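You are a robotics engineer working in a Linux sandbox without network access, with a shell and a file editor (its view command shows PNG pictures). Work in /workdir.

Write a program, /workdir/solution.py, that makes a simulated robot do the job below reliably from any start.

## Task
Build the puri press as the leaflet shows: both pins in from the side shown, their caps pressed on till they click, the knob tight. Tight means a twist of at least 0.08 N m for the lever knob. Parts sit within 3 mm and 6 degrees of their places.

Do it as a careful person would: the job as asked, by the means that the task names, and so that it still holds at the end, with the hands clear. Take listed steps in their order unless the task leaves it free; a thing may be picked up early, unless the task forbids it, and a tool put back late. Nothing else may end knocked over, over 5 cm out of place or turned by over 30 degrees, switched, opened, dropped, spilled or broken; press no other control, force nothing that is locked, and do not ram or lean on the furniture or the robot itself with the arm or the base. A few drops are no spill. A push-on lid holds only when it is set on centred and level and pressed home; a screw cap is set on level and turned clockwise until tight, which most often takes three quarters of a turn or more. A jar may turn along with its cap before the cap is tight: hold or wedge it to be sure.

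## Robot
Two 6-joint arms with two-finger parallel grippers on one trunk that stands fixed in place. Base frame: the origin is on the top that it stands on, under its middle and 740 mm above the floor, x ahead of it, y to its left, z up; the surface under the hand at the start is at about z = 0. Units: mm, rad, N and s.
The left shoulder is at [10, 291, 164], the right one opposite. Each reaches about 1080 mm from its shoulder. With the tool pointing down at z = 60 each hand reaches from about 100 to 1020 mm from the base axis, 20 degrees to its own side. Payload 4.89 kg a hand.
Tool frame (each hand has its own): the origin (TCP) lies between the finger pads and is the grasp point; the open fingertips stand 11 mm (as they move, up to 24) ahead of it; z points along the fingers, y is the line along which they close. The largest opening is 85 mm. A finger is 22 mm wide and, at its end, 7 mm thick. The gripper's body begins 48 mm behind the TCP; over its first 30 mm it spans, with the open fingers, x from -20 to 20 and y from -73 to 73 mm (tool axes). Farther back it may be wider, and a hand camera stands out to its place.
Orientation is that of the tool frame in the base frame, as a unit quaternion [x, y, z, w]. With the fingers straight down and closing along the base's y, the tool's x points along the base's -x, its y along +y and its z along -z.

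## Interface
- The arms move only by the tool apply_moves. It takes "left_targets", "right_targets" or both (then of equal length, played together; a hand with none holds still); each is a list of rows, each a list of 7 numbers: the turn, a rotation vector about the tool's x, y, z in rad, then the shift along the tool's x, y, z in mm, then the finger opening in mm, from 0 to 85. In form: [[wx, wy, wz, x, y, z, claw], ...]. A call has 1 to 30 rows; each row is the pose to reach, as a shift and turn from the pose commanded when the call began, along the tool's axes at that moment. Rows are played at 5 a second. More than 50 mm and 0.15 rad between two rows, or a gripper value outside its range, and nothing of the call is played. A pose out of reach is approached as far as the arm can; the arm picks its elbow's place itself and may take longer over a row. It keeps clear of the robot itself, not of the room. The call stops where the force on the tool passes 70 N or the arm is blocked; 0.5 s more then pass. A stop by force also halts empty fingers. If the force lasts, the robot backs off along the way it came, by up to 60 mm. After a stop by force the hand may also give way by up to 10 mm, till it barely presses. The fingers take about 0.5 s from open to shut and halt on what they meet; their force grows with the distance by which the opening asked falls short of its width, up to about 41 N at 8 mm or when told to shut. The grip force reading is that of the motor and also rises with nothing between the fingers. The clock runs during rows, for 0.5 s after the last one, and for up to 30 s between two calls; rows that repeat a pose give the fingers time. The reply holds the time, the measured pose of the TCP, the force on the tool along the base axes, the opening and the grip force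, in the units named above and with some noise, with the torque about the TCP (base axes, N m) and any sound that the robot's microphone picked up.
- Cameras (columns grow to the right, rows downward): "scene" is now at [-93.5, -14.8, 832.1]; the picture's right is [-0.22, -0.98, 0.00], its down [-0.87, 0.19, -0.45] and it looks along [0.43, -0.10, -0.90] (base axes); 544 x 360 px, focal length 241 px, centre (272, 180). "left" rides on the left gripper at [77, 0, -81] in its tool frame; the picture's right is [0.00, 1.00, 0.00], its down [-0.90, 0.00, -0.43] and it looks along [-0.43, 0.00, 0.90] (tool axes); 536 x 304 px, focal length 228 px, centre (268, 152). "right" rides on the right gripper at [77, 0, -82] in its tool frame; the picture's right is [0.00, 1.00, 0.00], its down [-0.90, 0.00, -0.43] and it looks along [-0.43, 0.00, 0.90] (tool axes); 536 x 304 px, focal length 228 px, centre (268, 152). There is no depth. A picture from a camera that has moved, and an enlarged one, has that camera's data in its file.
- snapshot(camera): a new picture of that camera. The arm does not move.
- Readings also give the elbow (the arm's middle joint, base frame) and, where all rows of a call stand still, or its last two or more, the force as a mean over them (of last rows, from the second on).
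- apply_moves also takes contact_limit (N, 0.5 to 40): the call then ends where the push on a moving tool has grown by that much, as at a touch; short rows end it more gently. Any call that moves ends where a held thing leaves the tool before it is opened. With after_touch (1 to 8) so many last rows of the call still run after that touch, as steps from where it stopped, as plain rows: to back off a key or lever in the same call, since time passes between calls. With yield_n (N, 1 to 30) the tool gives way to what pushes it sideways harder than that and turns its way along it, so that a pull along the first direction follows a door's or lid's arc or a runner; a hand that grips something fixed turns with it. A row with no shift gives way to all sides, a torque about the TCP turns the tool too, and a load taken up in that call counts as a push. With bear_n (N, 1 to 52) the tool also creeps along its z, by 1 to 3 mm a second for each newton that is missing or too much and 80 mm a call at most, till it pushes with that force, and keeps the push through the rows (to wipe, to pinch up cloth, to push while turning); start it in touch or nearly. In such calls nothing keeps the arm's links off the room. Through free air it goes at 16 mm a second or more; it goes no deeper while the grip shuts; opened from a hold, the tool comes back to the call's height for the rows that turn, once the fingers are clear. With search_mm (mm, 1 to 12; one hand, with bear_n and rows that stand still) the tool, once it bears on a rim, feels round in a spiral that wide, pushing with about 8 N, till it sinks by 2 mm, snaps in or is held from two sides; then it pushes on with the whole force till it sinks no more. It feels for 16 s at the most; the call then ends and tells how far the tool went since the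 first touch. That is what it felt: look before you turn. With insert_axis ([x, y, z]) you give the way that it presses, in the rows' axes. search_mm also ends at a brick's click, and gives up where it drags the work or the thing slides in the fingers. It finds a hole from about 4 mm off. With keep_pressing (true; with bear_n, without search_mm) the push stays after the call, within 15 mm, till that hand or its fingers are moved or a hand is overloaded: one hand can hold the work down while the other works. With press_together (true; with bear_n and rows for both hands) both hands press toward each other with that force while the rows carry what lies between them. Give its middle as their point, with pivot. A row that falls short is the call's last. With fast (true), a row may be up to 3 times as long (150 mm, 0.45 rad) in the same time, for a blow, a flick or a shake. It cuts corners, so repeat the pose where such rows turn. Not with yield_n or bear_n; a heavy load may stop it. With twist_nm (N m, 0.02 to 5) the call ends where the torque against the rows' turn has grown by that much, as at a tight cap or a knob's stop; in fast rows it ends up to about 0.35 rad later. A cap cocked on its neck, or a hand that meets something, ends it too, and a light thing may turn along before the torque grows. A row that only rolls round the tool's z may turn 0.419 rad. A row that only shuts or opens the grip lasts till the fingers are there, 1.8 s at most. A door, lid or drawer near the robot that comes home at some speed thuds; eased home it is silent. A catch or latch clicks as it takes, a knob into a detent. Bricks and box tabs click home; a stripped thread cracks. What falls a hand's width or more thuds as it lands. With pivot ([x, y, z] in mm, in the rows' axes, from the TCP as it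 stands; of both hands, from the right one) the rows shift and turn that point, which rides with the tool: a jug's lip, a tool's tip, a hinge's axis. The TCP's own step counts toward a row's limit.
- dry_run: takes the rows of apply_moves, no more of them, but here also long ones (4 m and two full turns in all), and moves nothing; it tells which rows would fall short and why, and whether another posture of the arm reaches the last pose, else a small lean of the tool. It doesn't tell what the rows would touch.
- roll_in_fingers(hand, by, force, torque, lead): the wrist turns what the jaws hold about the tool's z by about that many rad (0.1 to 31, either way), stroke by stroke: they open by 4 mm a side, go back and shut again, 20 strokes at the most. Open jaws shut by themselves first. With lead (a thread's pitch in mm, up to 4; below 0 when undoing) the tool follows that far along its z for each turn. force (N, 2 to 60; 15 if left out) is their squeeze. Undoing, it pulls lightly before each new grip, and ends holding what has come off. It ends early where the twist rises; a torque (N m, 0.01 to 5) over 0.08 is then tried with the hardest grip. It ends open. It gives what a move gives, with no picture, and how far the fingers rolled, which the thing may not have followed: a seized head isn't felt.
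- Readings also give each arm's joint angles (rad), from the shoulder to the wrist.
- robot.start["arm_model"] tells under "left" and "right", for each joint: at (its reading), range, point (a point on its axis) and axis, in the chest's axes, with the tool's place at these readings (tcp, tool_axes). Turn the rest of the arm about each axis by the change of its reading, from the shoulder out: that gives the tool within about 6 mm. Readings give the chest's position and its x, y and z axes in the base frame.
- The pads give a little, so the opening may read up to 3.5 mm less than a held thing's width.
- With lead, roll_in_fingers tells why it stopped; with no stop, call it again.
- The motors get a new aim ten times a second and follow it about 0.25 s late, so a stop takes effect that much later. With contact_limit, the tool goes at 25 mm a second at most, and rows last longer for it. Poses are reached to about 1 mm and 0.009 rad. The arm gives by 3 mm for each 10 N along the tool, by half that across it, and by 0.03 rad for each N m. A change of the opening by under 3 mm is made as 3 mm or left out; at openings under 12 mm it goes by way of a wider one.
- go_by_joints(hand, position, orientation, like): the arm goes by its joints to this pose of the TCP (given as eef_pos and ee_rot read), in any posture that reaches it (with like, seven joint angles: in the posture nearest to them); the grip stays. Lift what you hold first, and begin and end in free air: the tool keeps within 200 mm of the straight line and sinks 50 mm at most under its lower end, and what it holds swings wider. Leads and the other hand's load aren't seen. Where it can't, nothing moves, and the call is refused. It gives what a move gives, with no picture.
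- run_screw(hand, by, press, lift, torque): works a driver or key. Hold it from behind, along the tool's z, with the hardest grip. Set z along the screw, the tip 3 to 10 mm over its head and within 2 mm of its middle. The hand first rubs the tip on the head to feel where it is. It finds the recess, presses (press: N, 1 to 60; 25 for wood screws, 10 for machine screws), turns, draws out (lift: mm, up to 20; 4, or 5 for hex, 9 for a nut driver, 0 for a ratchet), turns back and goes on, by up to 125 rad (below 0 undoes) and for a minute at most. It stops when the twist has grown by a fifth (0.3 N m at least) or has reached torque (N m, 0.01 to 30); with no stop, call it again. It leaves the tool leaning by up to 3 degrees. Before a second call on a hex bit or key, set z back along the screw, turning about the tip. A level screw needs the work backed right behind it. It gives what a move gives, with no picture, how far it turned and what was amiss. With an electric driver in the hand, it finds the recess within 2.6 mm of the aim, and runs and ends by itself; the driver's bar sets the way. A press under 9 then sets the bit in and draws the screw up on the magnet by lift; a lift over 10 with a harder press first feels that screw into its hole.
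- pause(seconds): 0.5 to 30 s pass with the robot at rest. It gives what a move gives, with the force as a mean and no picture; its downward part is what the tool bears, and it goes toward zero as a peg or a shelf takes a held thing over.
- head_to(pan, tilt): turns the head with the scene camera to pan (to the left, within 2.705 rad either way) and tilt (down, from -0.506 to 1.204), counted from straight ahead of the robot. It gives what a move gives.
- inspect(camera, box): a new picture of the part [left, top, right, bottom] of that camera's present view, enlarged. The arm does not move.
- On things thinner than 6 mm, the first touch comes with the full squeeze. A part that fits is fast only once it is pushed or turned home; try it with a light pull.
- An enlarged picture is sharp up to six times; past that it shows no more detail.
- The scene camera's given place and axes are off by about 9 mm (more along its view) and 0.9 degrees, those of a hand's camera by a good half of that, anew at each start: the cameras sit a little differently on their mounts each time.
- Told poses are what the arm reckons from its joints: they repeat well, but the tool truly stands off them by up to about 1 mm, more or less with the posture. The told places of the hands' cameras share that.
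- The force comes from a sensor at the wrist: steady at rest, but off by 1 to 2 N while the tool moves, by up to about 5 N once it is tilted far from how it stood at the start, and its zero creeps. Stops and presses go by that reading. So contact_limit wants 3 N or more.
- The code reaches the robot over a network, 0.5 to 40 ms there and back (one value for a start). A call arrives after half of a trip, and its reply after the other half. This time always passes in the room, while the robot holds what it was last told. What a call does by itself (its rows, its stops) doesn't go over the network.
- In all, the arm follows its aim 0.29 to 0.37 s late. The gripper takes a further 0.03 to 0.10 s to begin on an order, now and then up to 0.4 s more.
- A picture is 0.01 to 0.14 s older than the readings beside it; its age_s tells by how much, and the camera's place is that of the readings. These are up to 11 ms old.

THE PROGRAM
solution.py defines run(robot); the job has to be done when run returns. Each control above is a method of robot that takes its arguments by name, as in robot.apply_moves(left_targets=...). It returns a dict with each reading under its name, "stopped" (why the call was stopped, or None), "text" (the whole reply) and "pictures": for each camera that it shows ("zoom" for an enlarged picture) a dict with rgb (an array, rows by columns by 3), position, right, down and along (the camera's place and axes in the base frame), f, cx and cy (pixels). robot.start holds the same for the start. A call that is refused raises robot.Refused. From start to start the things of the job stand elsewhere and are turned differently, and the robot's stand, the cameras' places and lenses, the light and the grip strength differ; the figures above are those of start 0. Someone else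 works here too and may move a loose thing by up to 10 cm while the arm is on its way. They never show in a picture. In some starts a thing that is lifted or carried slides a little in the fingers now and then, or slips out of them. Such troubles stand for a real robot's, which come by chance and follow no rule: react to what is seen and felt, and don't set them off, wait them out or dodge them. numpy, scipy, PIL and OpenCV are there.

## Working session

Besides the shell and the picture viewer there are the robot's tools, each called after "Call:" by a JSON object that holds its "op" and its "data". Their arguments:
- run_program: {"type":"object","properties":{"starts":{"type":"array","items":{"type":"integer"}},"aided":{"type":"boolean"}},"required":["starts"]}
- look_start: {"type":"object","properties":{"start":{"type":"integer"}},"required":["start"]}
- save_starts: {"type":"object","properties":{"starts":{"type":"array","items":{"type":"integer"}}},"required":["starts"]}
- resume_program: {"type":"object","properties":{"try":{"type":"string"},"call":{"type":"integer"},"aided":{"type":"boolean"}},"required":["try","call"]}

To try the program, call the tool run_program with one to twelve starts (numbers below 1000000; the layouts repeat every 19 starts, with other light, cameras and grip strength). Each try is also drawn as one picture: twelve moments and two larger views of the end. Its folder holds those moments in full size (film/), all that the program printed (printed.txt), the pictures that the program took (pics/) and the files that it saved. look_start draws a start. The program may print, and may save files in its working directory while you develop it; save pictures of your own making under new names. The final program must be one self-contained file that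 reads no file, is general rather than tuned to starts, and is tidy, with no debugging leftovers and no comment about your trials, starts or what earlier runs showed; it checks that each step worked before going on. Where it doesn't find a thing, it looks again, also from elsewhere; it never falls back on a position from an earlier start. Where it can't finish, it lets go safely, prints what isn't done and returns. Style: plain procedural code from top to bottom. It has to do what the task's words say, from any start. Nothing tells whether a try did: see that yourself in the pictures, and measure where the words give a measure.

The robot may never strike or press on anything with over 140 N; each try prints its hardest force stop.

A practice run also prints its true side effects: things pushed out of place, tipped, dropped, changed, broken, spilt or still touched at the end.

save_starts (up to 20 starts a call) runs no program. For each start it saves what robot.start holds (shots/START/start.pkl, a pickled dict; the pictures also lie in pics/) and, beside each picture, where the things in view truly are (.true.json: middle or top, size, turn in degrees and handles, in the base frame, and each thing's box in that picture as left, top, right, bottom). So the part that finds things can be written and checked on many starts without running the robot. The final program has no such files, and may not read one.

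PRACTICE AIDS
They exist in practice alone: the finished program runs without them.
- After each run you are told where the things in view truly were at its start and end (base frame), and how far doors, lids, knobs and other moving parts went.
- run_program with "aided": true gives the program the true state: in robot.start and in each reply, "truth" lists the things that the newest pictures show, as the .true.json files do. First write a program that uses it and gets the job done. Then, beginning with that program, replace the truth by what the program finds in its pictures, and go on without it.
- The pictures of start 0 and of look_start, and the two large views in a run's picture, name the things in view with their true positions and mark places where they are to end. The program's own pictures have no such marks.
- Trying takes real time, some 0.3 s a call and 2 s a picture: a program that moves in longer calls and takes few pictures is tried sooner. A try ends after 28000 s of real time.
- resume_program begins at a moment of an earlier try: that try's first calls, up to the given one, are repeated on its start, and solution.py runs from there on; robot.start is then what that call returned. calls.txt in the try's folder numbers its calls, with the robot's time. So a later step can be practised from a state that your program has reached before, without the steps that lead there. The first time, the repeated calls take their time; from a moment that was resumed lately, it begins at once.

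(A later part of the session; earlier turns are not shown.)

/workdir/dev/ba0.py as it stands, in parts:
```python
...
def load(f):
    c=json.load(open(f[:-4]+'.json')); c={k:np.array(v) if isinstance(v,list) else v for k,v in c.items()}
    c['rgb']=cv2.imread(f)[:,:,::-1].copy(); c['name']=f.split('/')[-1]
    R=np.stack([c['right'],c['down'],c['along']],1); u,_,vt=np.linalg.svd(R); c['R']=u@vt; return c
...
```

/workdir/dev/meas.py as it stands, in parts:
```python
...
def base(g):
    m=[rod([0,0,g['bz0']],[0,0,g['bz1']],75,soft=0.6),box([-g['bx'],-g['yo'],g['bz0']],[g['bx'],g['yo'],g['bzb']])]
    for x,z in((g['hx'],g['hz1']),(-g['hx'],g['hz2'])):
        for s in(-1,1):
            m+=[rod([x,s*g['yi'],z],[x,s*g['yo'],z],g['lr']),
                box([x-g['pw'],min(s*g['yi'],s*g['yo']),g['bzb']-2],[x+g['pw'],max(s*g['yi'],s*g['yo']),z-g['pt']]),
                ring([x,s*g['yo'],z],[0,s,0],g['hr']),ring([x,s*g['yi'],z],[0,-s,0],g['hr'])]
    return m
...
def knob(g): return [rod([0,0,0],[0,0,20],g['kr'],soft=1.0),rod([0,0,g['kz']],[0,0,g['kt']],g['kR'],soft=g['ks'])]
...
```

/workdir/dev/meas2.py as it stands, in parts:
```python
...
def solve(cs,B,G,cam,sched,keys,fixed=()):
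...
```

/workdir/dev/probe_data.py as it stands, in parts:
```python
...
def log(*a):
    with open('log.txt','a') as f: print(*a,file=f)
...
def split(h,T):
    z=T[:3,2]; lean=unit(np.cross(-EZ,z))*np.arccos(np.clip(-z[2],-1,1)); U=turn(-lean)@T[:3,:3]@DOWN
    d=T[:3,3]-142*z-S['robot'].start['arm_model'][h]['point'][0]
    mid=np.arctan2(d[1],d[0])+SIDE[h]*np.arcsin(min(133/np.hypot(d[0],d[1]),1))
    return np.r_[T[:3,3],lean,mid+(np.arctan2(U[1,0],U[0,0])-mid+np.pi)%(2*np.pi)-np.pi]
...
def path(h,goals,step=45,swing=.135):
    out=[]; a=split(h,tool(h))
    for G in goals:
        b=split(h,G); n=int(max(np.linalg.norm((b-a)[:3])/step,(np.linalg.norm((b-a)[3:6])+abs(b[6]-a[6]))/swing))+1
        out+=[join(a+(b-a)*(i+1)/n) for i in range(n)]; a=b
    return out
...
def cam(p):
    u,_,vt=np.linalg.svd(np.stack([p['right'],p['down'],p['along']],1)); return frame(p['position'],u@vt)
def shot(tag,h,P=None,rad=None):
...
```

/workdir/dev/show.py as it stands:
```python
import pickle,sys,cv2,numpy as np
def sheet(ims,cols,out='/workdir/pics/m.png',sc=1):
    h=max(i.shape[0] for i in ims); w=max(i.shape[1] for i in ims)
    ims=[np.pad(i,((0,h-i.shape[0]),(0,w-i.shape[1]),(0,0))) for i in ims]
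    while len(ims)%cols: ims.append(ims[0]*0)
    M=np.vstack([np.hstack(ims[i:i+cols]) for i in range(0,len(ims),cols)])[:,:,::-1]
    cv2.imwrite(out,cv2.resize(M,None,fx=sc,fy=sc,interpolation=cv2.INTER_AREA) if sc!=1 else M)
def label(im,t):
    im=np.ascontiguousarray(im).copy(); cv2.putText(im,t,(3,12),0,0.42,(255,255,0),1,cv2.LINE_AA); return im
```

View /workdir/pics/m.png

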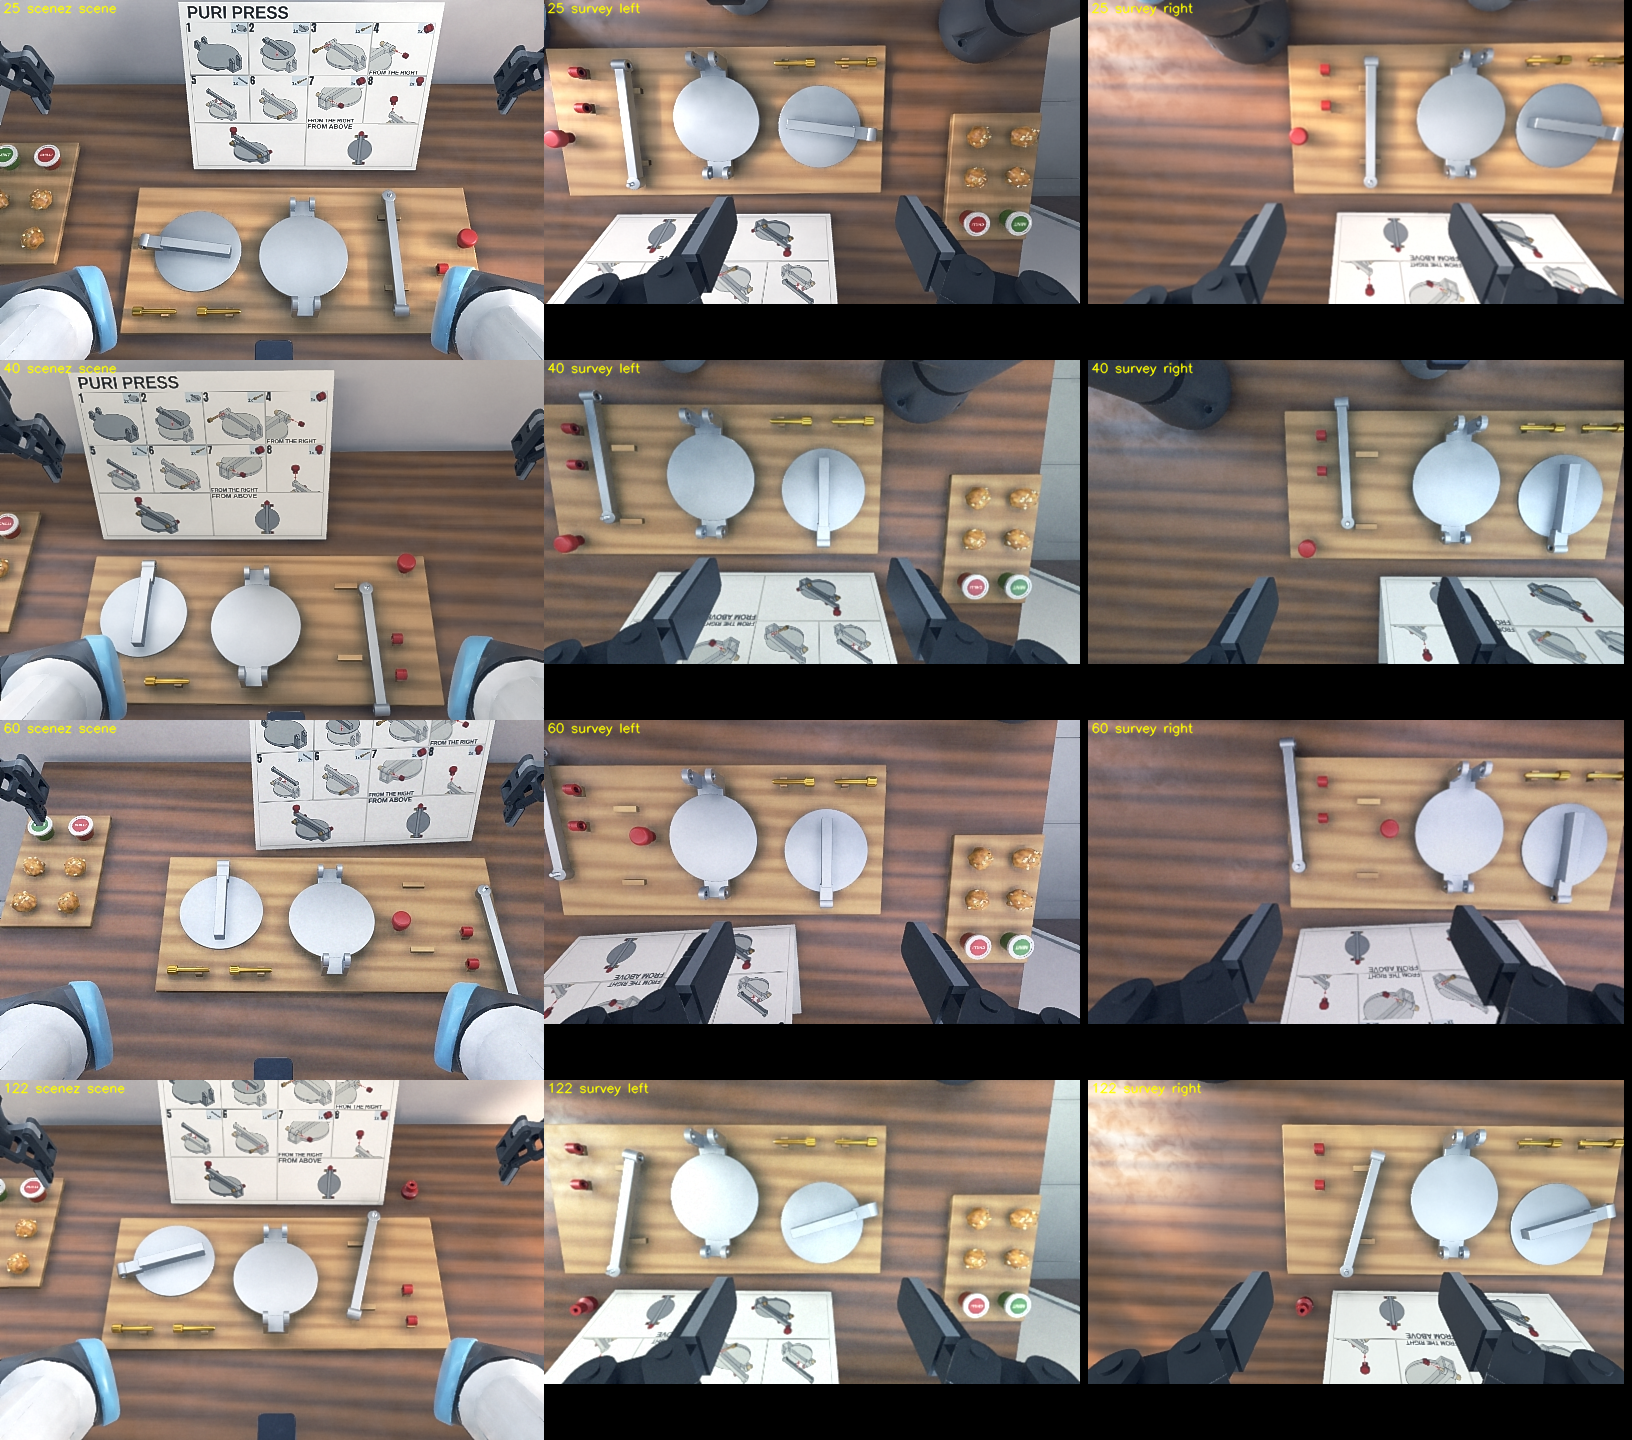

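```bash
cd /workdir; python3 - <<'E'
import sys; sys.path.insert(0,'dev')
from show import *
ims=[]
for s in (122,):
    D=pickle.load(open(f'runs/011_start{s}/data.pkl','rb'))
    ims+=[label(v['pic']['rgb'],f"{s} {v['tag']} {v['camera']}") for v in D['views'] if v['tag'] not in('scenez','survey','scene')]
    for s in (25,40,60,80,100,122):
        D=pickle.load(open(f'runs/011_start{s}/data.pkl','rb')); print(s,[(v['camera'],v['pic']['f']) for v in D['views'] if v['tag'] in('survey','scene')],D['C']['left'][:3,3].round(1),D['C']['right'][:3,3].round(1),D['C']['left'][:3,2].round(3))
sheet(ims[:15],3)
E
```

```text
25 [('scene', 236.8), ('left', 227.9), ('right', 227.9)] [ 76.9   1.4 -81. ] [ 77.2   0.9 -81. ] [-0.432 -0.001  0.902]
40 [('scene', 237.8), ('left', 227.9), ('right', 227.9)] [ 78.    0.5 -81. ] [ 77.3   0.4 -81.5] [-0.43  -0.     0.903]
60 [('scene', 268.9), ('left', 227.9), ('right', 227.9)] [ 77.9  -1.  -81.4] [ 79.5  -0.2 -80.3] [-0.43  -0.001  0.903]
80 [('scene', 225.6), ('left', 227.9), ('right', 227.9)] [ 76.3  -1.2 -81.1] [ 76.3  -0.8 -81.4] [-0.431  0.     0.902]
100 [('scene', 208.8), ('left', 227.9), ('right', 227.9)] [ 76.9  -1.4 -81.4] [ 77.6  -0.5 -81.3] [-0.431  0.     0.902]
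122 [('scene', 272.3), ('left', 227.9), ('right', 227.9)] [ 77.8   1.6 -81.1] [ 77.1   1.1 -81.5] [-0.43   0.001  0.903]
```

View /workdir/pics/m.png

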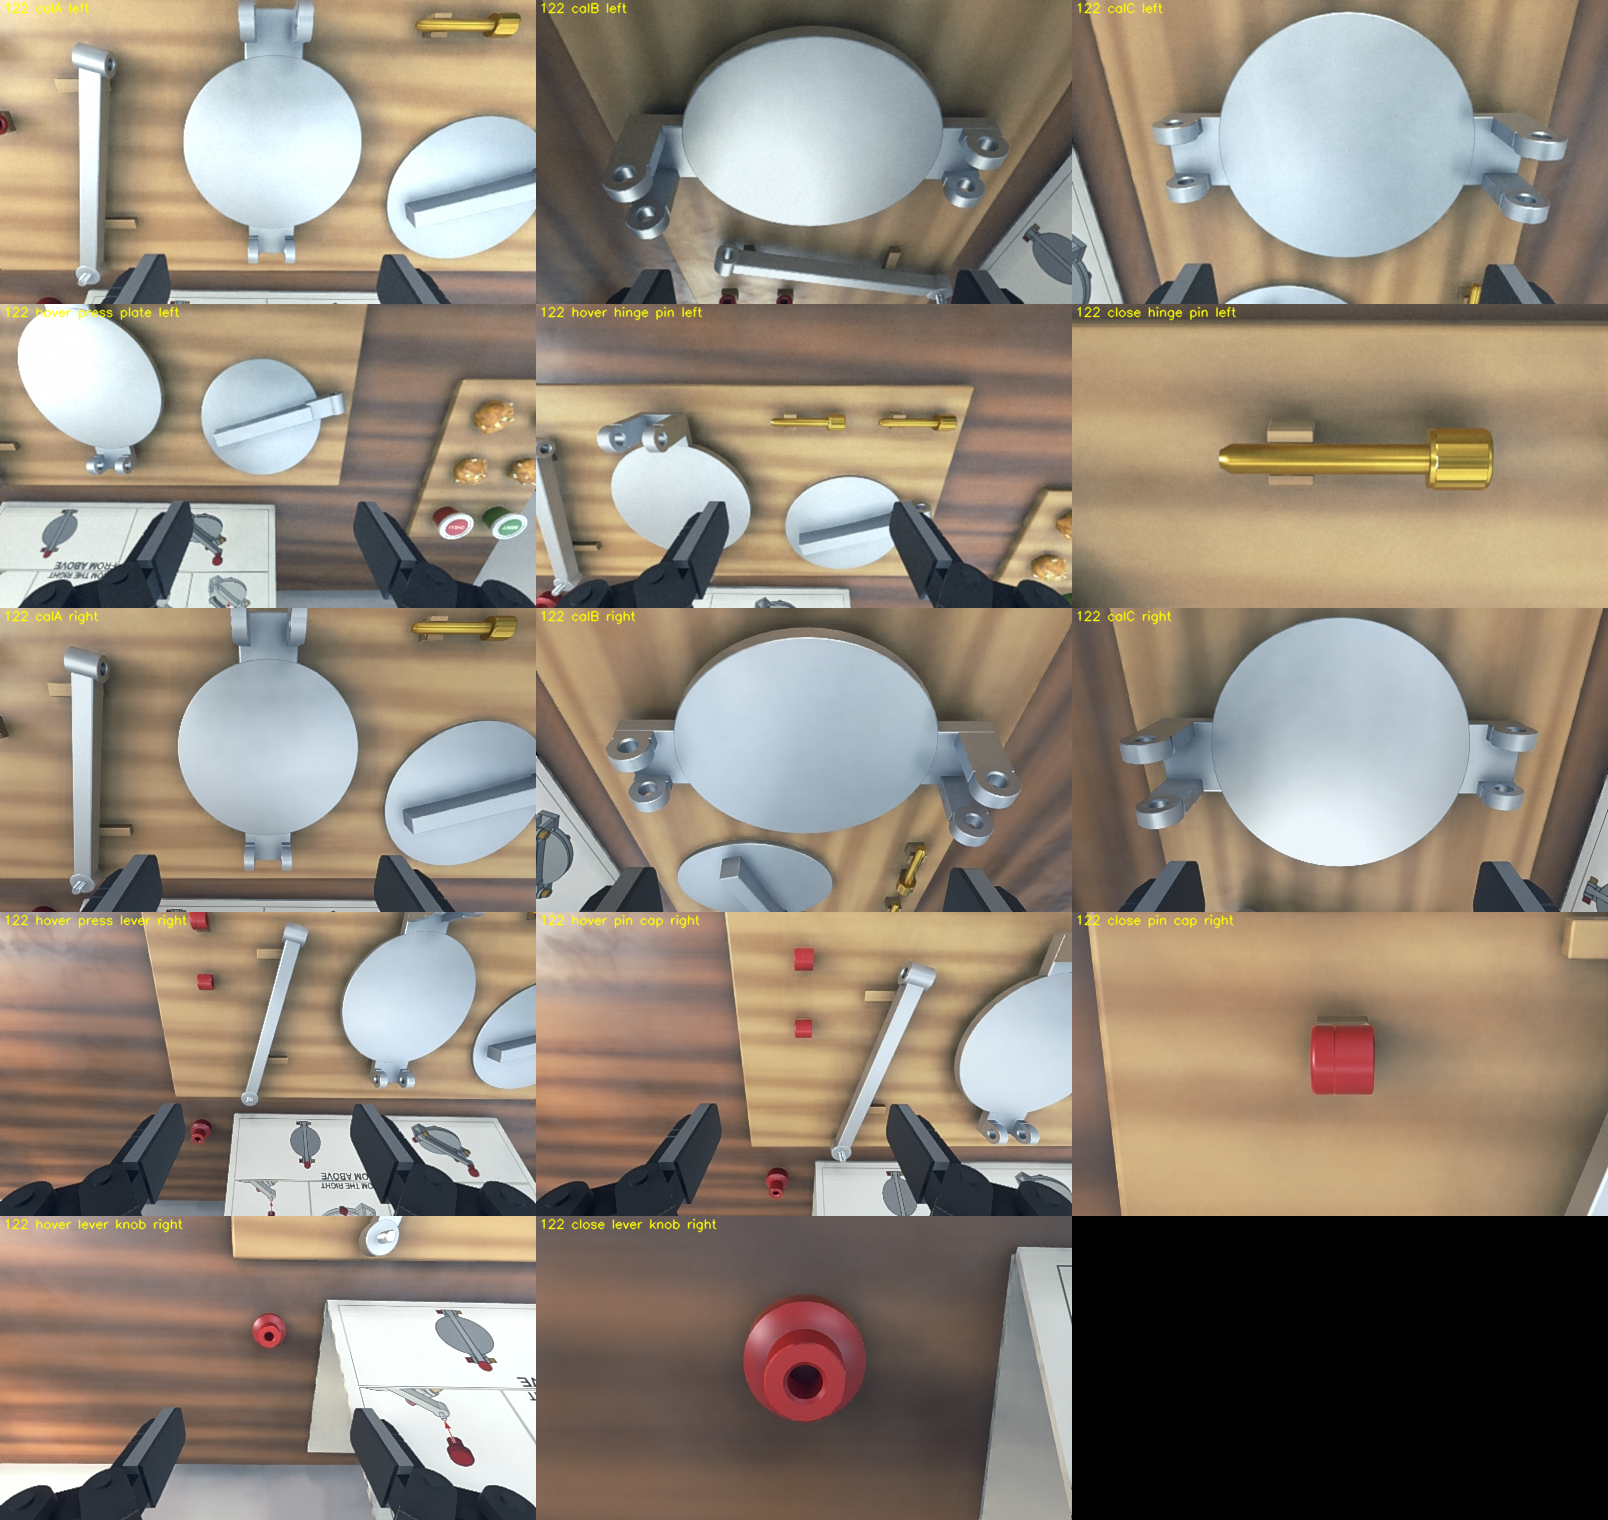

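```bash
mkdir -p /workdir/src; cd /workdir; cat > src/a_geo.py <<'E'
"""Builds the puri press: plate, far pin and cap, lever, near pin and cap, knob.

Every part is found by fitting its outline to the pictures of the hand cameras. One hand
carries a part while the other hand's camera watches it being lined up with the base.
Lengths are in mm, angles in rad; a pose is a 4 x 4 matrix in the robot's base frame.
"""
import cv2
import numpy as np
from numpy.linalg import inv, norm
from scipy.spatial.transform import Rotation

EX, EY, EZ = np.eye(3)
DOWN = np.diag([-1.0, 1.0, -1.0])       # tool pointing down, its camera toward the robot
SIDE = {"left": 1, "right": -1}
OTHER = {"left": "right", "right": "left"}
BOARD = 12.0                            # height of the board's top
LUG = 21.4                              # from the middle of a hinge to a lug's outer face

link = {}       # the robot and its latest reading
lens = {}       # camera: its picture size, focal length and told place
mount = {}      # camera: how far it truly sits off its told place
claw = {}       # hand: the opening asked for
held = {}       # hand: (name, pose in the tool frame) of what it carries
where = {}      # name: pose of each thing that has been found
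built = []      # names of the parts that are on the base


# ---------------------------------------------------------------- poses

def unit(v):
    return np.asarray(v, float) / (norm(v, axis=-1, keepdims=True) + 1e-12)


def turn(w):
    return Rotation.from_rotvec(w).as_matrix()


def rotvec(R):
    return Rotation.from_matrix(R).as_rotvec()


def frame(p=(0, 0, 0), R=np.eye(3)):
    T = np.eye(4)
    T[:3, :3], T[:3, 3] = R, p
    return T


def at(T, points):
    return np.asarray(points, float) @ T[:3, :3].T + T[:3, 3]


def moved(T, shift):
    return frame(shift) @ T


def swing(a, b):
    """The smallest turn that takes direction a to direction b."""
    axis = np.cross(a, b)
    return (unit(axis) if norm(axis) > 1e-9 else EX) * np.arctan2(norm(axis), a @ b)


# ---------------------------------------------------------------- shapes
# A shape is a list of rods, boxes and drawn rings with rounded edges. Each lists points on
# its edges as (point, tangent, normal of one face, normal of the other face).

def circle(z, radius, count):
    angle = (np.arange(count) + 0.5) * 2 * np.pi / count
    out = np.stack([np.cos(angle), np.sin(angle), 0 * angle], 1)
    return z * EZ + radius * out, np.cross(EZ, out), out


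def solid(T, soft, edges, **size):
    edges = np.array(edges) @ T[:3, :3].T
    edges[:, 0] += T[:3, 3]
    return dict(size, T=T, back=inv(T), soft=soft, edges=edges)


def rod(a, b, radius, radius_b=None, soft=0.5):
    a, b = np.array(a, float), np.array(b, float)
    half = norm(b - a) / 2 - soft
    ra, rb = radius - soft, (radius_b or radius) - soft
    taper, edges = (rb - ra) / (2 * half), []
    for end, r in ((-1, ra), (1, rb)):
        points, tangents, out = circle(end * half, r, int(24 + 1.2 * r))
        edges += list(np.stack([points, tangents, 0 * out + end * EZ, unit(out - taper * EZ)], 1))
    T = frame((a + b) / 2, turn(swing(EZ, unit(b - a))))
    return solid(T, soft, edges, half=half, radius=(ra + rb) / 2, taper=taper)


def box(low, high, soft=0.6, T=np.eye(4)):
    low, high = np.minimum(low, high) + soft, np.maximum(low, high) - soft
    half, edges = (high - low) / 2, []
    for i in range(3):
        along, one, two = np.roll(np.eye(3), -i, 0)
        count = int(min(3 + half[i] / 3, 30))
        for t in (np.arange(count) + 0.5) * 2 / count - 1:
            edges += [[half * (t * along + p * one + q * two), along, p * one, q * two]
                      for p in (-1, 1) for q in (-1, 1)]
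    return solid(T @ frame((low + high) / 2), soft, edges, corner=half)


def ring(centre, normal, radius):
    points, tangents, out = circle(0, radius, 24)
    edges = np.stack([points, tangents, 0 * out + EZ, 0 * out + EZ], 1)
    return solid(frame(centre, turn(swing(EZ, normal))), 0, edges)


def eye(x, z, half_width):
    return [rod([x, -half_width, z], [x, half_width, z], 10),
            ring([x, half_width, z], EY, 5.5), ring([x, -half_width, z], -EY, 5.5)]


def lugs(x, z):
    return [part for s in (-1, 1) for part in (
        rod([x, s * 12.6, z], [x, s * LUG, z], 11), box([x - 10.5, s * 12.6, 18], [x + 10.5, s * LUG, z - 5.8]),
        ring([x, s * LUG, z], s * EY, 5.5), ring([x, s * 12.6, z], -s * EY, 5.5))]


# Each part goes onto the base along its own -z.
SHAPES = {
    "base": [rod([0, 0, 10.3], [0, 0, 20], 75), box([-104, -LUG, 10.3], [104, LUG, 19.9]),
             *lugs(93.2, 31), *lugs(-93.2, 54.2)],
    "plate": [rod([0, 0, 0], [0, 0, 5], 75), box([-58, -8.7, 1], [61.6, 8.7, 25.7]),
              box([58.9, -11.4, 5], [89, 11.4, 17.8]), *eye(93.2, 11, 11.6)],
    "lever": [box([4, -8, -7.6], [205, 8, 7.6]), rod([205.4, 0, -7.9], [205.4, 0, 7.9], 11.9),
              rod([205.4, 0, 0], [205.4, 0, 19.9], 3.9, soft=0.9), *eye(0, 0, 11.6)],
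    "pin": [rod([0, 0, 0], [0, 0, 16], 8, soft=1), rod([0, 0, 2], [0, 0, -51.6], 3.9, soft=0),
            rod([0, 0, -51.6], [0, 0, -54.3], 3.9, 2.2, soft=0)],
    "cap": [rod([0, 0, 0], [0, 0, 16], 8.9, soft=1), ring([0, 0, 0], -EZ, 4.6)],
    "knob": [rod([0, 0, 0], [0, 0, 16], 10), rod([0, 0, 15.3], [0, 0, 32], 16, soft=4.5),
             ring([0, 0, 0], -EZ, 4.4)],
    "leaflet": [box([-1, -210, -282], [1, 210, 0], T=frame([0, 0, 265], turn(s * 0.347 * EY))) for s in (1, -1)],
}
MIDDLE = {"base": (0, 0, 20), "plate": (0, 0, 8), "lever": (103, 0, 0), "pin": (0, 0, -15),
          "cap": (0, 0, 8), "knob": (0, 0, 19), "leaflet": (-96, 0, 0)}
SPREAD = {"base": 112, "plate": 105, "lever": 116, "pin": 40, "cap": 13, "knob": 22, "leaflet": 230}
ROUND = ("pin", "cap", "knob")
# The ways a thing can lie: its turn, and the height of its middle over what it lies on.
RESTS = {
    "base": [(0 * EX, 20)], "plate": [(0 * EX, 8)], "leaflet": [(0 * EX, -BOARD)],
    "lever": [(0 * EX, 13), (1.571 * EX, 12), (-1.571 * EX, 12), (3.142 * EX, 14)],
    "pin": [(1.571 * EY, 10)],
    "cap": [(1.571 * EY, 13), (0 * EX, 8), (3.142 * EX, 8)],
    "knob": [(0 * EX, 19), (3.142 * EX, 13), (1.571 * EY, 16), (1.28 * EY, 15)],
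}
# The colour of a thing, as weights of log red, green and blue that set it off from wood.
TINT = {"pin": (0, 0.7, -0.7), "cap": (0.7, -0.7, 0), "knob": (0.7, -0.7, 0)}
GREY = (-1, 0, 1)


def kind(name):
    return name.split()[-1]


def middle(name, pose=None):
    return at(where[name] if pose is None else pose, MIDDLE[kind(name)])


def fingertip(opening):
    """How far the fingertips stand ahead of the TCP."""
    return 24 - 13 * ((opening - 10) / 75) ** 2


def gripper(opening):
    """The hand with its camera and wrist, in the tool frame."""
    tip, y, knuckle = fingertip(opening), opening / 2, 56 + opening / 9
    parts = [box([-30, -42, -100], [30, 42, -50]), rod([0, 0, -90], [0, 0, -280], 44),
             box([40, -24, -120], [94, 24, -84]), box([-75, -24, -150], [0, 24, -105])]
    for s in (-1, 1):
        parts += [box([-11, s * y, tip - 38], [11, s * (y + 7), tip]),
                  box([-8, s * (y + 5), tip - 45], [8, s * (y + 15), tip - 5]),
                  rod([0, s * (y + 14), tip - 48], [0, s * 16, -72], 15),
                  rod([0, s * (y + 16), tip - 42], [0, s * (y + 28), tip - 58], 9),
                  rod([0, s * (y + 28), tip - 58], [0, s * knuckle, -70], 9)]
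    return parts


def dots(shape):
    return np.concatenate([part["edges"][:, 0] for part in shape])


def gap(shape, points):
    """Distance of each point from the shape."""
    least = np.full(len(points), 1e3)
    for part in shape:
        p = at(part["back"], points)
        if "corner" in part:
            q = abs(p) - part["corner"]
        elif "radius" in part:
            q = np.c_[abs(p[:, 2]) - part["half"], norm(p[:, :2], axis=1) - part["radius"]]
        else:
            continue
        least = np.minimum(least, norm(np.maximum(q, 0), axis=1) + np.minimum(q.max(1), 0) - part["soft"])
    return least


def covered(shape, points, viewpoint):
    """Which of the points the shape hides from the viewpoint."""
    hit = np.zeros(len(points), bool)
    for part in shape:
        p, grow = at(part["back"], points), 0.7 * part["soft"] - 0.3
        d = at(part["back"], viewpoint) - p + 1e-9
        if "corner" in part:
            mid, reach = -p / d, (part["corner"] + grow) / abs(d)
        elif "radius" in part:
            flat = (d[:, :2] ** 2).sum(1)
            t = -(p[:, :2] * d[:, :2]).sum(1) / flat
            radius = part["radius"] - abs(part["taper"]) * part["half"] + grow
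            inside = radius ** 2 - ((p + t[:, None] * d)[:, :2] ** 2).sum(1)
            mid = np.c_[t, -p[:, 2] / d[:, 2]]
            reach = np.c_[np.sqrt(np.maximum(inside, 0) / flat), (part["half"] + grow) / abs(d[:, 2])]
        else:
            continue
        hit |= np.maximum((mid - reach).max(1), 0) < np.minimum((mid + reach).min(1), 0.9)
    return hit


def outline(shape, viewpoint):
    """The edges that show from the viewpoint: points, tangents, outward normals, and
    whether each is on the silhouette."""
    found = []
    for part in shape:
        points, tangents, one, two = part["edges"].transpose(1, 0, 2)
        sight = unit(viewpoint - points)
        face_one, face_two = (one * sight).sum(1), (two * sight).sum(1)
        out = unit(np.cross(tangents, sight))
        out *= np.where(((one + two) * out).sum(1) < 0, -1, 1)[:, None]
        rim = face_one * face_two < 0
        keep = rim | ((face_one > 0) & (part["soft"] < 1.1))
        points = points + part["soft"] * np.where(rim[:, None], out, unit(one + two))
        found.append([x[keep] for x in (points, tangents, out, rim)])
        if "radius" in part:
            p, R = at(part["back"], viewpoint), part["T"][:3, :3]
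            cos = (part["radius"] + part["soft"] + part["taper"] * p[2]) / (norm(p[:2]) + 1e-9)
            count, toward = int(3 + part["half"] * 0.7), unit(p * [1, 1, 0])
            z = ((np.arange(count) + 0.5) * 2 / count - 1)[:, None] * part["half"]
            for s in (-1, 1) if abs(cos) < 0.98 else ():
                side = cos * toward + s * np.sqrt(1 - cos ** 2) * np.cross(EZ, toward)
                out, along = unit(side - part["taper"] * EZ), EZ + part["taper"] * side
                points = at(part["T"], part["radius"] * side + z * along + part["soft"] * out)
                found.append([points, 0 * z + R @ unit(along), 0 * z + R @ out, np.ones(count, bool)])
    found = [np.concatenate(x) for x in zip(*found)]
    shows = ~covered(shape, found[0], viewpoint)
    return [x[shows] for x in found]


E
cat > src/b_fit.py <<'E'
# ---------------------------------------------------------------- fitting shapes to pictures

def nudge(x):
    """The small pose for a shift in mm and a turn in hundredths of a rad."""
    return frame(x[:3], turn(x[3:] / 100))


def told(picture):
    axes = np.stack([picture["right"], picture["down"], picture["along"]], 1)
    return frame(picture["position"], Rotation.from_matrix(axes).as_matrix())


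def make_view(camera, picture, hands):
    smooth = cv2.GaussianBlur(picture["rgb"].astype(np.float32), (0, 0), 0.6)
    return dict(camera=camera, told=told(picture), f=picture["f"], centre=np.array([picture["cx"], picture["cy"]]),
                rgb=smooth, logs=np.log(smooth + 12), hands=hands, off=np.zeros(6))


def eye_of(view):
    return view["told"] @ nudge(mount[view["camera"]] + view["off"])


def pixels(view, points):
    q = at(inv(eye_of(view)), points)
    return q[..., :2] / np.maximum(q[..., 2:], 1e-3) * view["f"] + view["centre"]


def pixels_per_mm(view, point):
    return view["f"] / norm(point - eye_of(view)[:3, 3])


def unhidden(view, name, points):
    """Which points lie in the picture with no hand or other thing in front of them."""
    uv, viewpoint = pixels(view, points), eye_of(view)[:3, 3]
    free = ((uv > 3) & (uv < np.array(view["rgb"].shape[1::-1]) - 3)).all(1)
    for shape, T in view["hands"] + [(SHAPES[kind(n)], T) for n, T in where.items() if n != name]:
        free[free] = ~covered(shape, at(inv(T), points[free]), at(inv(T), viewpoint))
    return free


def traced(view, name, pose):
    """The thing's outline at this pose: points, their pixels and outward directions in the
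    picture, and whether each is on the silhouette."""
    points, tangents, out, rim = outline(SHAPES[kind(name)], at(inv(pose), eye_of(view)[:3, 3]))
    uv, ahead, beyond = (pixels(view, at(pose, points + 0.1 * d)) for d in (0, tangents, out))
    across = unit(ahead - uv)[:, ::-1] * [-1, 1]
    return points, uv, across * np.where(((beyond - uv) * across).sum(1) < 0, -1, 1)[:, None], rim


def sample(image, uv):
    uv = (uv - 0.5).astype(np.float32)
    return cv2.remap(image, uv[..., 0], uv[..., 1], cv2.INTER_CUBIC, borderMode=cv2.BORDER_REPLICATE)


def marks(view, name, pose, span):
    """The picture's edges within span mm of the thing's outline, or None if it hardly shows."""
    points, uv, across, rim = traced(view, name, pose)
    free = unhidden(view, name, at(pose, points))
    if free.sum() < 12:
        return None
    points, uv, across, rim = points[free], uv[free], across[free], rim[free]
    scale = pixels_per_mm(view, middle(name, pose))
    span = np.clip(span * scale, 1.2, 40)
    steps = np.arange(-2 * int(span) - 4, 2 * int(span) + 5) * 0.5
    line, along = uv[:, None] + steps[:, None] * across[:, None], across[:, None, ::-1] * [-1, 1]
    profile = sum(sample(view["rgb"], line + t * along) for t in (-1.5, 0, 1.5)) / 3
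    steps, slope = steps[1:-1], norm(profile[:, 2:] - profile[:, :-2], axis=2)
    peak = (slope >= np.roll(slope, 1, 1)) & (slope >= np.roll(slope, -1, 1)) & (abs(steps) <= span)
    merit = peak * slope / (slope + 15) * np.exp(-0.5 * (steps / span) ** 2)
    row, best = np.arange(len(uv)), np.clip(merit.argmax(1), 1, len(steps) - 2)
    a, b, c = (slope[row, best + k] for k in (-1, 0, 1))
    off = steps[best] + np.clip(0.25 * (a - c) / np.minimum(a - 2 * b + c, -1e-6), -0.25, 0.25)
    weight = (merit[row, best] > 0.2) * np.where(rim, 1, 0.5)
    sharp = peak[row, best] * np.clip(b / 12 - 0.2, 0, 1) * np.exp(-0.5 * (off / max(0.6, 0.35 * scale)) ** 2)
    sides = sample(view["logs"], uv[:, None] + np.array([-1, 1])[:, None] * across[:, None] * max(2, 1.2 * scale))
    tinted = np.clip((sides[:, 0] - sides[:, 1]) @ TINT.get(kind(name), GREY) / 0.2, -1, 1)
    return dict(points=points, uv=uv + off[:, None] * across, across=across, weight=weight, noise=max(0.4, 0.12 * scale),
                sharp=sharp, tinted=tinted[rim], share=free.mean())


def match(views, name, pose):
    """How well the pictures bear the pose out, from 0 to 1."""
    seen = [m for m in (marks(view, name, pose, 0.8) for view in views) if m]
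    if not seen:
        return 0.0
    sharp, tinted = (np.concatenate([m[key] for m in seen]) for key in ("sharp", "tinted"))
    share = min(1, 0.4 + 2 * max(m["share"] for m in seen))
    colour = np.clip(2 * tinted.sum() / max(len(tinted), 1), 0, 1)
    if name not in built or kind(name) in TINT:
        share *= colour if kind(name) in TINT else 0.6 + 0.4 * colour
    return float(sharp.mean() * share)


def fit(views, guesses, spans, calibrate=False):
    """Moves the things, and the cameras a little, till the outlines lie on the pictures' edges.
    guesses: name -> (pose, axes, how far it may shift along and turn about these axes)."""
    names, cameras = list(guesses), sorted({view["camera"] for view in views}) if calibrate else []
    x = np.array([np.zeros(6)] * len(names) + [view["off"] for view in views] + [mount[c] for c in cameras])
    play = np.array([guesses[n][2] for n in names] + [[0.4] * 3 + [0.1] * 3] * len(views)
                    + [[6] * 3 + [1] * 3] * len(cameras), float).ravel()
    poses = {n: guesses[n][0] for n in names}
    for span in spans:
        slopes, errors, weights = [np.zeros((0, x.size))], [[]], [[]]
        for v, view in enumerate(views):
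            C = eye_of(view)
            for i, name in enumerate(names):
                m = marks(view, name, poses[name], span)
                if m:
                    points, axes = at(poses[name], m["points"]), guesses[name][1]
                    q = at(inv(C), points)
                    pull = np.c_[m["across"], -(m["across"] * q[:, :2]).sum(1) / q[:, 2]] * view["f"] / q[:, 2:]
                    push, lever = pull @ C[:3, :3].T, points - middle(name, poses[name])
                    J = np.zeros((len(q), *x.shape))
                    J[:, i] = np.c_[push @ axes, np.cross(lever, push) @ axes / 100]
                    J[:, len(names) + v] = -np.c_[pull, np.cross(q, pull) / 100]
                    if calibrate:
                        J[:, len(names) + len(views) + cameras.index(view["camera"])] = J[:, len(names) + v]
                    slopes.append(J.reshape(len(q), -1) / m["noise"])
                    errors.append(((m["uv"] - pixels(view, points)) * m["across"]).sum(1) / m["noise"])
                    weights.append(m["weight"] / 4)
        J, error, weight, step = np.vstack(slopes), np.concatenate(errors), np.concatenate(weights), np.zeros(x.size)
        for tolerance in np.array([5, 5, 2, 1, 1, 1]) * max(1, 3 * span):
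            w = weight / (1 + ((error - J @ step) / tolerance) ** 2)
            step = np.linalg.solve(J.T @ (J * w[:, None]) + np.diag(play ** -2), J.T @ (w * error) - x.ravel() / play ** 2)
        x = x + step.reshape(x.shape)
        for name, change in zip(names, x):
            pose, axes, _ = guesses[name]
            about = frame(middle(name, pose), axes)
            poses[name] = about @ nudge(change) @ inv(about) @ pose
        for view, off in zip(views, x[len(names):]):
            view["off"] = off
        mount.update(zip(cameras, x[len(names) + len(views):]))
    return poses


def sweep(view, name, turns, places, slack):
    """A rough score for the thing at each turn and each place of its middle."""
    centre, C = places.mean(0), eye_of(view)
    shrink = min(1, 1.5 / (slack * pixels_per_mm(view, centre)))
    rgb, logs = (cv2.resize(view[key], None, fx=shrink, fy=shrink, interpolation=cv2.INTER_AREA) for key in ("rgb", "logs"))
    slopes, tints = np.gradient(rgb, axis=(1, 0)), np.gradient(logs @ TINT.get(kind(name), GREY), axis=(1, 0))
    maps, part = np.zeros((2, 16, *rgb.shape[:2]), np.float32), 0.75 if kind(name) in TINT else 0.5
    for k in range(16):
        cos, sin = np.cos(k * np.pi / 8), np.sin(k * np.pi / 8)
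        slope = np.maximum(norm(cos * slopes[0] + sin * slopes[1], axis=2) - norm(sin * slopes[0] - cos * slopes[1], axis=2), 0)
        edge, tint = slope / (slope + 10), np.clip(-(cos * tints[0] + sin * tints[1]) / 0.1, -1, 1)
        for rim, raw in enumerate((0.5 * edge, (1 - part) * edge + part * tint)):
            maps[rim, k, 1:-1, 1:-1] = cv2.GaussianBlur(cv2.dilate(raw, np.ones((3, 3))), (0, 0), 0.8)[1:-1, 1:-1]
    ahead, scores = at(inv(C), places).astype(np.float32), []
    for R in turns:
        points, _, across, rim = traced(view, name, frame(centre - R @ MIDDLE[kind(name)], R))
        some = np.linspace(0, len(points) - 1, 90).astype(int)
        way = np.rint(np.arctan2(across[some, 1], across[some, 0]) * 8 / np.pi).astype(int) % 16
        q = ((points[some] - MIDDLE[kind(name)]) @ R.T @ C[:3, :3]).astype(np.float32)
        zoom = np.float32(view["f"] * shrink) / np.maximum(ahead[:, 2:] + q[:, 2], 1)
        u, v = (np.clip((ahead[:, k, None] + q[:, k]) * zoom + np.float32(view["centre"][k] * shrink),
                        0, rgb.shape[1 - k] - 1).astype(np.int32) for k in (0, 1))
        scores.append(maps.take(((rim[some] * 16 + way) * rgb.shape[0] + v) * rgb.shape[1] + u).mean(1))
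    return np.array(scores)


def loose(name, pose):
    """The guess for a thing that lies about."""
    return pose, np.eye(3), [8, 8, 12, 8, 8, 20] if kind(name) not in ("base", "leaflet") else [8, 8, 3, 0.5, 0.5, 10]


def spot(view, name, centre, reach):
    """The best poses of the thing within reach (x, y) of centre, as (match, pose), best first."""
    size = SPREAD[kind(name)]
    slack = np.clip(size / 20, 2, 10)
    grid = np.mgrid[-reach[0]:reach[0]:1.3 * slack, -reach[1]:reach[1]:1.3 * slack].reshape(2, -1).T + centre[:2]
    grid = np.c_[grid, np.full(len(grid), BOARD + 10)]
    usable = unhidden(view, name, grid + 10 * EZ) | (kind(name) == "leaflet")
    if kind(name) in TINT and usable.any():
        tint = cv2.dilate(view["logs"] @ TINT[kind(name)], np.ones((5, 5)))
        u, v = pixels(view, grid[usable]).astype(int).T
        usable[usable] = tint[v, u] > np.median(tint[v, u]) + 0.12
    for other in where:
        if other != name and kind(other) == kind(name):
            usable &= norm(pixels(view, grid) - pixels(view, middle(other)), axis=1) > 14 * pixels_per_mm(view, centre)
    if not usable.any():
        return []
    tries = []
    for lie, height in RESTS[kind(name)]:
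        count = 1 if kind(name) in ROUND and not lie[1] else 2 * int(max(1.6 * size / slack, 10))
        turns = turn(np.outer(np.arange(count) * 2 * np.pi / count, EZ)) @ turn(lie)
        places = grid[usable] + (height - 10) * EZ
        scores = sweep(view, name, turns, places, slack)
        for _ in range(3):
            t, p = np.unravel_index(scores.argmax(), scores.shape)
            tries += [(scores[t, p], frame(places[p] - R @ MIDDLE[kind(name)], R)) for R in turns[list({t, t - count // 2})]]
            scores[:, norm(places - places[p], axis=1) < 4 * slack] = -1
    found = []
    for score, pose in tries:
        if score > 0.7 * max(s for s, _ in tries):
            pose = fit([view], {name: loose(name, pose)}, np.array([1.3, 0.8, 0.5, 0.3, 0.2]) * slack)[name]
            found.append((match([view], name, pose), pose))
            view["off"] = np.zeros(6)
    return sorted(found, key=lambda item: -item[0])


E
cat > dev/off.py <<'E'
import sys,time,pickle,glob; sys.path.insert(0,'/workdir/dev')
from show import sheet,label
exec(open('/workdir/src/a_geo.py').read()+open('/workdir/src/b_fit.py').read())
np.set_printoptions(precision=2,suppress=True,linewidth=160)
def load(f):
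    D=pickle.load(open(f,'rb')); V=[]
    where.clear()
    for c in('left','right','scene'): mount[c]=np.zeros(6)
    for v in D['views']:
        w=make_view(v['camera'],v['pic'],[(gripper(v['opening'][h]),v['tools'][h]) for h in SIDE]); w['tag']=v['tag']; w['raw']=v['pic']['rgb']; V.append(w)
    return V,D['truth']
def draw(view,poses,txt='',hand=False,sc=1):
    im=cv2.resize(view['raw'],None,fx=sc,fy=sc,interpolation=cv2.INTER_CUBIC)
    for n,T in poses.items():
        P,uv,ac,rim=traced(view,n,T); fr=unhidden(view,n,at(T,P))
        for p,k in zip(uv[fr],rim[fr]): cv2.circle(im,(int(p[0]*sc*16-8),int(p[1]*sc*16-8)),10,(0,255,0) if k else (255,0,255),-1,cv2.LINE_AA,4)
    if hand:
        for sh,T in view['hands']:
            P=outline(sh,at(inv(T),eye_of(view)[:3,3]))[0]
            for p in pixels(view,at(T,P)):
                if abs(p).max()<2000: cv2.circle(im,(int(p[0]*sc*16-8),int(p[1]*sc*16-8)),14,(255,128,0),-1,cv2.LINE_AA,4)
    return label(im,txt)
def ps(n,T):
    return f"{middle(n,T).round(1)} z{T[:3,2].round(2)} yaw{np.degrees(np.arctan2(T[1,0],T[0,0])):.1f}"
E
cat > dev/t1.py <<'E'
from off import *
ims=[]
for f in sorted(glob.glob('/workdir/runs/011_*/data.pkl'))[:int(sys.argv[1])]:
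    V,truth=load(f); print(f)
    v=[v for v in V if v['tag']=='scenez'][0]; t=time.time()
    r=spot(v,'base',np.array([330,0,20]),(220,330)); print('scene base',[round(s,2) for s,_ in r],ps('base',r[0][1]),round(time.time()-t,1)); ims.append(draw(v,{'base':r[0][1]},hand=True))
    b=r[0][1][:3,3]
    for v in V:
        if v['tag']=='survey':
            where.clear()
            for n in ['base','plate','lever','knob','far pin','near pin','far cap','near cap','leaflet']:
                t=time.time(); r=spot(v,n,b+[170,0,0] if n=='leaflet' else b,(100,150) if n=='leaflet' else (260,420))
                print(' ',v['camera'],n,[round(s,2) for s,_ in r][:6],ps(n,r[0][1]) if r else '',round(time.time()-t,1))
                if r and r[0][0]>.3: where[n]=r[0][1]
            ims.append(draw(v,where,hand=True))
sheet(ims,3)
E
cd dev; python3 t1.py 3
```

```text
/workdir/runs/011_start100/data.pkl
scene base [0.69, 0.65] [332.4 -56.6  26.3] z[0.   0.01 1.  ] yaw0.3 0.7
  left base [0.64, 0.4] [328.3 -49.6  39. ] z[0. 0. 1.] yaw-0.0 0.7
  left plate [0.83, 0.54, 0.27, 0.19] [375.8 177.6  27. ] z[-0.   -0.03  1.  ] yaw164.0 0.6
  left lever [0.52, 0.5, 0.49, 0.48, 0.42, 0.42] [ 289.2 -203.8   22.8] z[ 0.29 -0.96  0.02] yaw16.7 2.3
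  left knob [0.93, 0.85, 0.5, 0.5, 0.42, 0.4] [ 448.8 -233.4   26.6] z[-0.02  0.02  1.  ] yaw-0.0 1.4
  left far pin [0.63, 0.6, 0.58, 0.32, 0.27, 0.22] [220.9  89.9 -18.9] z[-0.02 -1.    0.  ] yaw-98.4 0.8
  left near pin [0.6, 0.32, 0.27, 0.22] [235.3 198.9  36.3] z[-0.    1.    0.07] yaw90.2 0.8
  left far cap [0.82, 0.75, 0.7, 0.68, 0.62, 0.6] [ 303.4 -295.3   22.4] z[ 0.03 -0.07  1.  ] yaw-0.2 1.2
  left near cap [0.84, 0.83, 0.76, 0.75, 0.75, 0.62] [ 241.6 -293.1   24.8] z[-0.  1. -0.] yaw-89.8 1.2
  left leaflet [0.26, 0.11, 0.11, 0.09, 0.06, 0.05] [518.5  -4.7  -2.9] z[-0.01  0.01  1.  ] yaw-125.0 0.3
  right base [0.35, 0.33] [328.5 -46.4  26.1] z[-0.    0.01  1.  ] yaw174.0 0.7
  right plate [0.68, 0.49, 0.46, 0.44] [378.7 180.6  11.4] z[-0.   -0.02  1.  ] yaw164.4 0.6
  right lever [0.77, 0.72, 0.7, 0.59, 0.58, 0.57] [ 303.2 -190.8   36.2] z[-0.09  0.08 -0.99] yaw-167.6 2.2
  right knob [0.93, 0.54, 0.49, 0.39, 0.38, 0.34] [ 449.8 -223.7   14.5] z[-0.02  0.01  1.  ] yaw-0.0 1.4
  right far pin [0.65, 0.59, 0.53, 0.52, 0.33, 0.31] [236.2 206.2  15.3] z[ 0.    1.   -0.05] yaw-89.6 0.8
  right near pin [0.59, 0.53, 0.4, 0.37, 0.33, 0.31] [236.   95.8  19.3] z[0.02 1.   0.02] yaw88.1 1.0
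  right far cap [0.81, 0.79, 0.74, 0.7, 0.68, 0.67] [ 304.6 -281.4   17. ] z[ 0.04 -0.01  1.  ] yaw0.2 1.3
  right near cap [0.74, 0.68, 0.67, 0.62, 0.27, 0.15] [ 243.8 -282.2   13.8] z[0.05 0.09 0.99] yaw-0.1 1.2
  right leaflet [0.34, 0.19, 0.18, 0.08, 0.08, 0.06] [406.6   7.   -1.6] z[-0.01 -0.05  1.  ] yaw-19.5 0.3
/workdir/runs/011_start122/data.pkl
scene base [0.76, 0.69, 0.23, 0.23] [340.8  -6.3  27.5] z[0. 0. 1.] yaw-0.1 0.9
  left base [0.4, 0.33, 0.29, 0.28, 0.17, 0.13] [329.6   3.8  33.6] z[-0.  0.  1.] yaw-173.8 1.1
  left plate [0.8, 0.52] [379.5 189.9  14.6] z[-0.03  0.02  1.  ] yaw106.0 0.6
  left lever [0.58, 0.55, 0.53, 0.52, 0.51, 0.51] [ 360.  -164.9   18.5] z[0.01 0.   1.  ] yaw-15.6 2.6
  left knob [0.75, 0.69, 0.64, 0.53, 0.48, 0.47] [ 538.5 -268.5   12.3] z[ 0.03 -0.03 -1.  ] yaw-0.1 1.6
  left far pin [0.75, 0.71, 0.58, 0.5, 0.33, 0.23] [239.8 248.9  28.3] z[-0.    1.    0.03] yaw90.1 0.8
  left near pin [0.63, 0.61, 0.27, 0.17] [232.6 146.    8.6] z[0.01 1.   0.03] yaw89.1 0.8
  left far cap [0.9, 0.79, 0.78, 0.74, 0.73, 0.7] [ 309.  -235.8   21.2] z[0.04 1.   0.  ] yaw87.0 1.4
  left near cap [0.79, 0.73, 0.72, 0.6, 0.58, 0.56] [ 534.8 -264.    25.6] z[0.93 0.36 0.04] yaw21.7 1.3
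  left leaflet [0.16, 0.12, 0.1, 0.1, 0.08, 0.08] [513.6  56.5   7.1] z[ 0.02 -0.01  1.  ] yaw-121.5 0.3
  right base [0.61, 0.38] [333.2   0.8  29.4] z[-0.01  0.    1.  ] yaw-0.5 0.9
  right plate [0.79, 0.62, 0.43, 0.28] [380.9 189.9  14.2] z[-0.02 -0.01  1.  ] yaw106.7 0.7
  right lever [0.81, 0.77, 0.67, 0.64, 0.64, 0.61] [ 366.4 -161.7   20.6] z[-0.02  0.08 -1.  ] yaw-14.8 2.6
  right knob [0.75, 0.75, 0.71, 0.54, 0.52, 0.46] [ 539.  -270.4   16.2] z[ 0.05 -0.   -1.  ] yaw-0.0 1.5
  right far pin [0.73, 0.7, 0.58, 0.52, 0.49, 0.39] [238.7 248.6  20.8] z[ 0.    1.   -0.01] yaw-90.1 0.8
  right near pin [0.7, 0.5, 0.49, 0.38, 0.32, 0.2] [238.1 145.2  19.8] z[ 0.01  1.   -0.  ] yaw-90.9 0.8
  right far cap [0.89, 0.88, 0.86, 0.86, 0.82, 0.69] [ 309.2 -235.    15.8] z[ 0.01  1.   -0.  ] yaw-89.9 1.2
  right near cap [0.88, 0.86, 0.59, 0.58, 0.53, 0.49] [ 249.7 -232.6   27.3] z[ 0.04 -1.    0.06] yaw-86.7 1.1
  right leaflet [0.59, 0.59, 0.38, 0.19, 0.12, 0.11] [408.   36.1 -14.9] z[ 0.01 -0.    1.  ] yaw-16.7 0.3
/workdir/runs/011_start25/data.pkl
scene base [0.71, 0.62] [231.9 -53.2  22.7] z[0. 0. 1.] yaw-0.2 0.8
  left base [0.63, 0.45, 0.31, 0.28, 0.23, 0.23] [234.5 -47.8  25.5] z[-0.  0.  1.] yaw0.5 1.0
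  left plate [0.85, 0.48, 0.36, 0.28] [249.4 134.   12. ] z[ 0.01 -0.01  1.  ] yaw82.6 0.7
  left lever [0.62, 0.61, 0.58, 0.57, 0.41, 0.41] [ 251.1 -207.8   16. ] z[-0.06  0.   -1.  ] yaw177.9 2.5
  left knob [0.92, 0.83, 0.57, 0.48, 0.43, 0.4] [ 267.2 -329.9   23.6] z[-0.01  0.04  1.  ] yaw0.0 1.4
  left far pin [0.83, 0.77, 0.64, 0.41, 0.22, 0.17] [137.3 199.6  20.7] z[-0.01  1.    0.02] yaw91.2 0.8
  left near pin [0.75, 0.55, 0.43, 0.32, 0.28, 0.16] [139.8  95.2  18.8] z[ 0.01  1.   -0.03] yaw-91.2 0.9
  left far cap [0.86, 0.85, 0.82, 0.8, 0.79, 0.76] [ 213.4 -288.4   14.6] z[ 0.03 -0.05  1.  ] yaw0.1 1.3
  left near cap [0.85, 0.82, 0.81, 0.79, 0.76, 0.63] [ 214.9 -265.9   28.5] z[-1.    0.06 -0.04] yaw-4.9 1.4
  left leaflet [0.17, 0.12, 0.1, 0.1, 0.07, 0.07] [418.6   4.8   2.1] z[ 0.01 -0.    1.  ] yaw-125.6 0.3
  right base [0.53, 0.33, 0.28, 0.25] [232.9 -38.9  32. ] z[-0.   -0.01  1.  ] yaw0.1 0.9
  right plate [0.78, 0.45, 0.42, 0.32] [248.2 144.3  23.1] z[0.01 0.01 1.  ] yaw83.0 0.7
  right lever [0.74, 0.73, 0.67, 0.62, 0.55, 0.55] [ 244.1 -194.6   21.7] z[ 0.04  0.02 -1.  ] yaw0.0 2.3
  right knob [0.98, 0.51, 0.46, 0.45, 0.4] [ 265.7 -322.    21.7] z[-0.01  0.01  1.  ] yaw0.0 1.2
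  right far pin [0.7, 0.7, 0.51, 0.49, 0.27, 0.17] [134.8 157.1  23.1] z[-0.01 -1.   -0.08] yaw89.1 0.9
  right near pin [0.69, 0.6, 0.54, 0.36, 0.17, 0.14] [135.3 109.5  21.5] z[-0.01  1.    0.05] yaw90.6 1.0
  right far cap [0.77, 0.72, 0.71, 0.68, 0.61, 0.59] [ 212.9 -270.9   35.6] z[-1.   -0.02 -0.  ] yaw-8.6 1.2
  right near cap [0.73, 0.58, 0.54, 0.5, 0.4, 0.28] [ 150.7 -275.9   12.9] z[-0.03  0.    1.  ] yaw0.1 1.2
  right leaflet [0.41, 0.34, 0.23, 0.11, 0.09, 0.07] [321.2   0.5  -5.9] z[-0.   -0.04  1.  ] yaw-19.4 0.3
```

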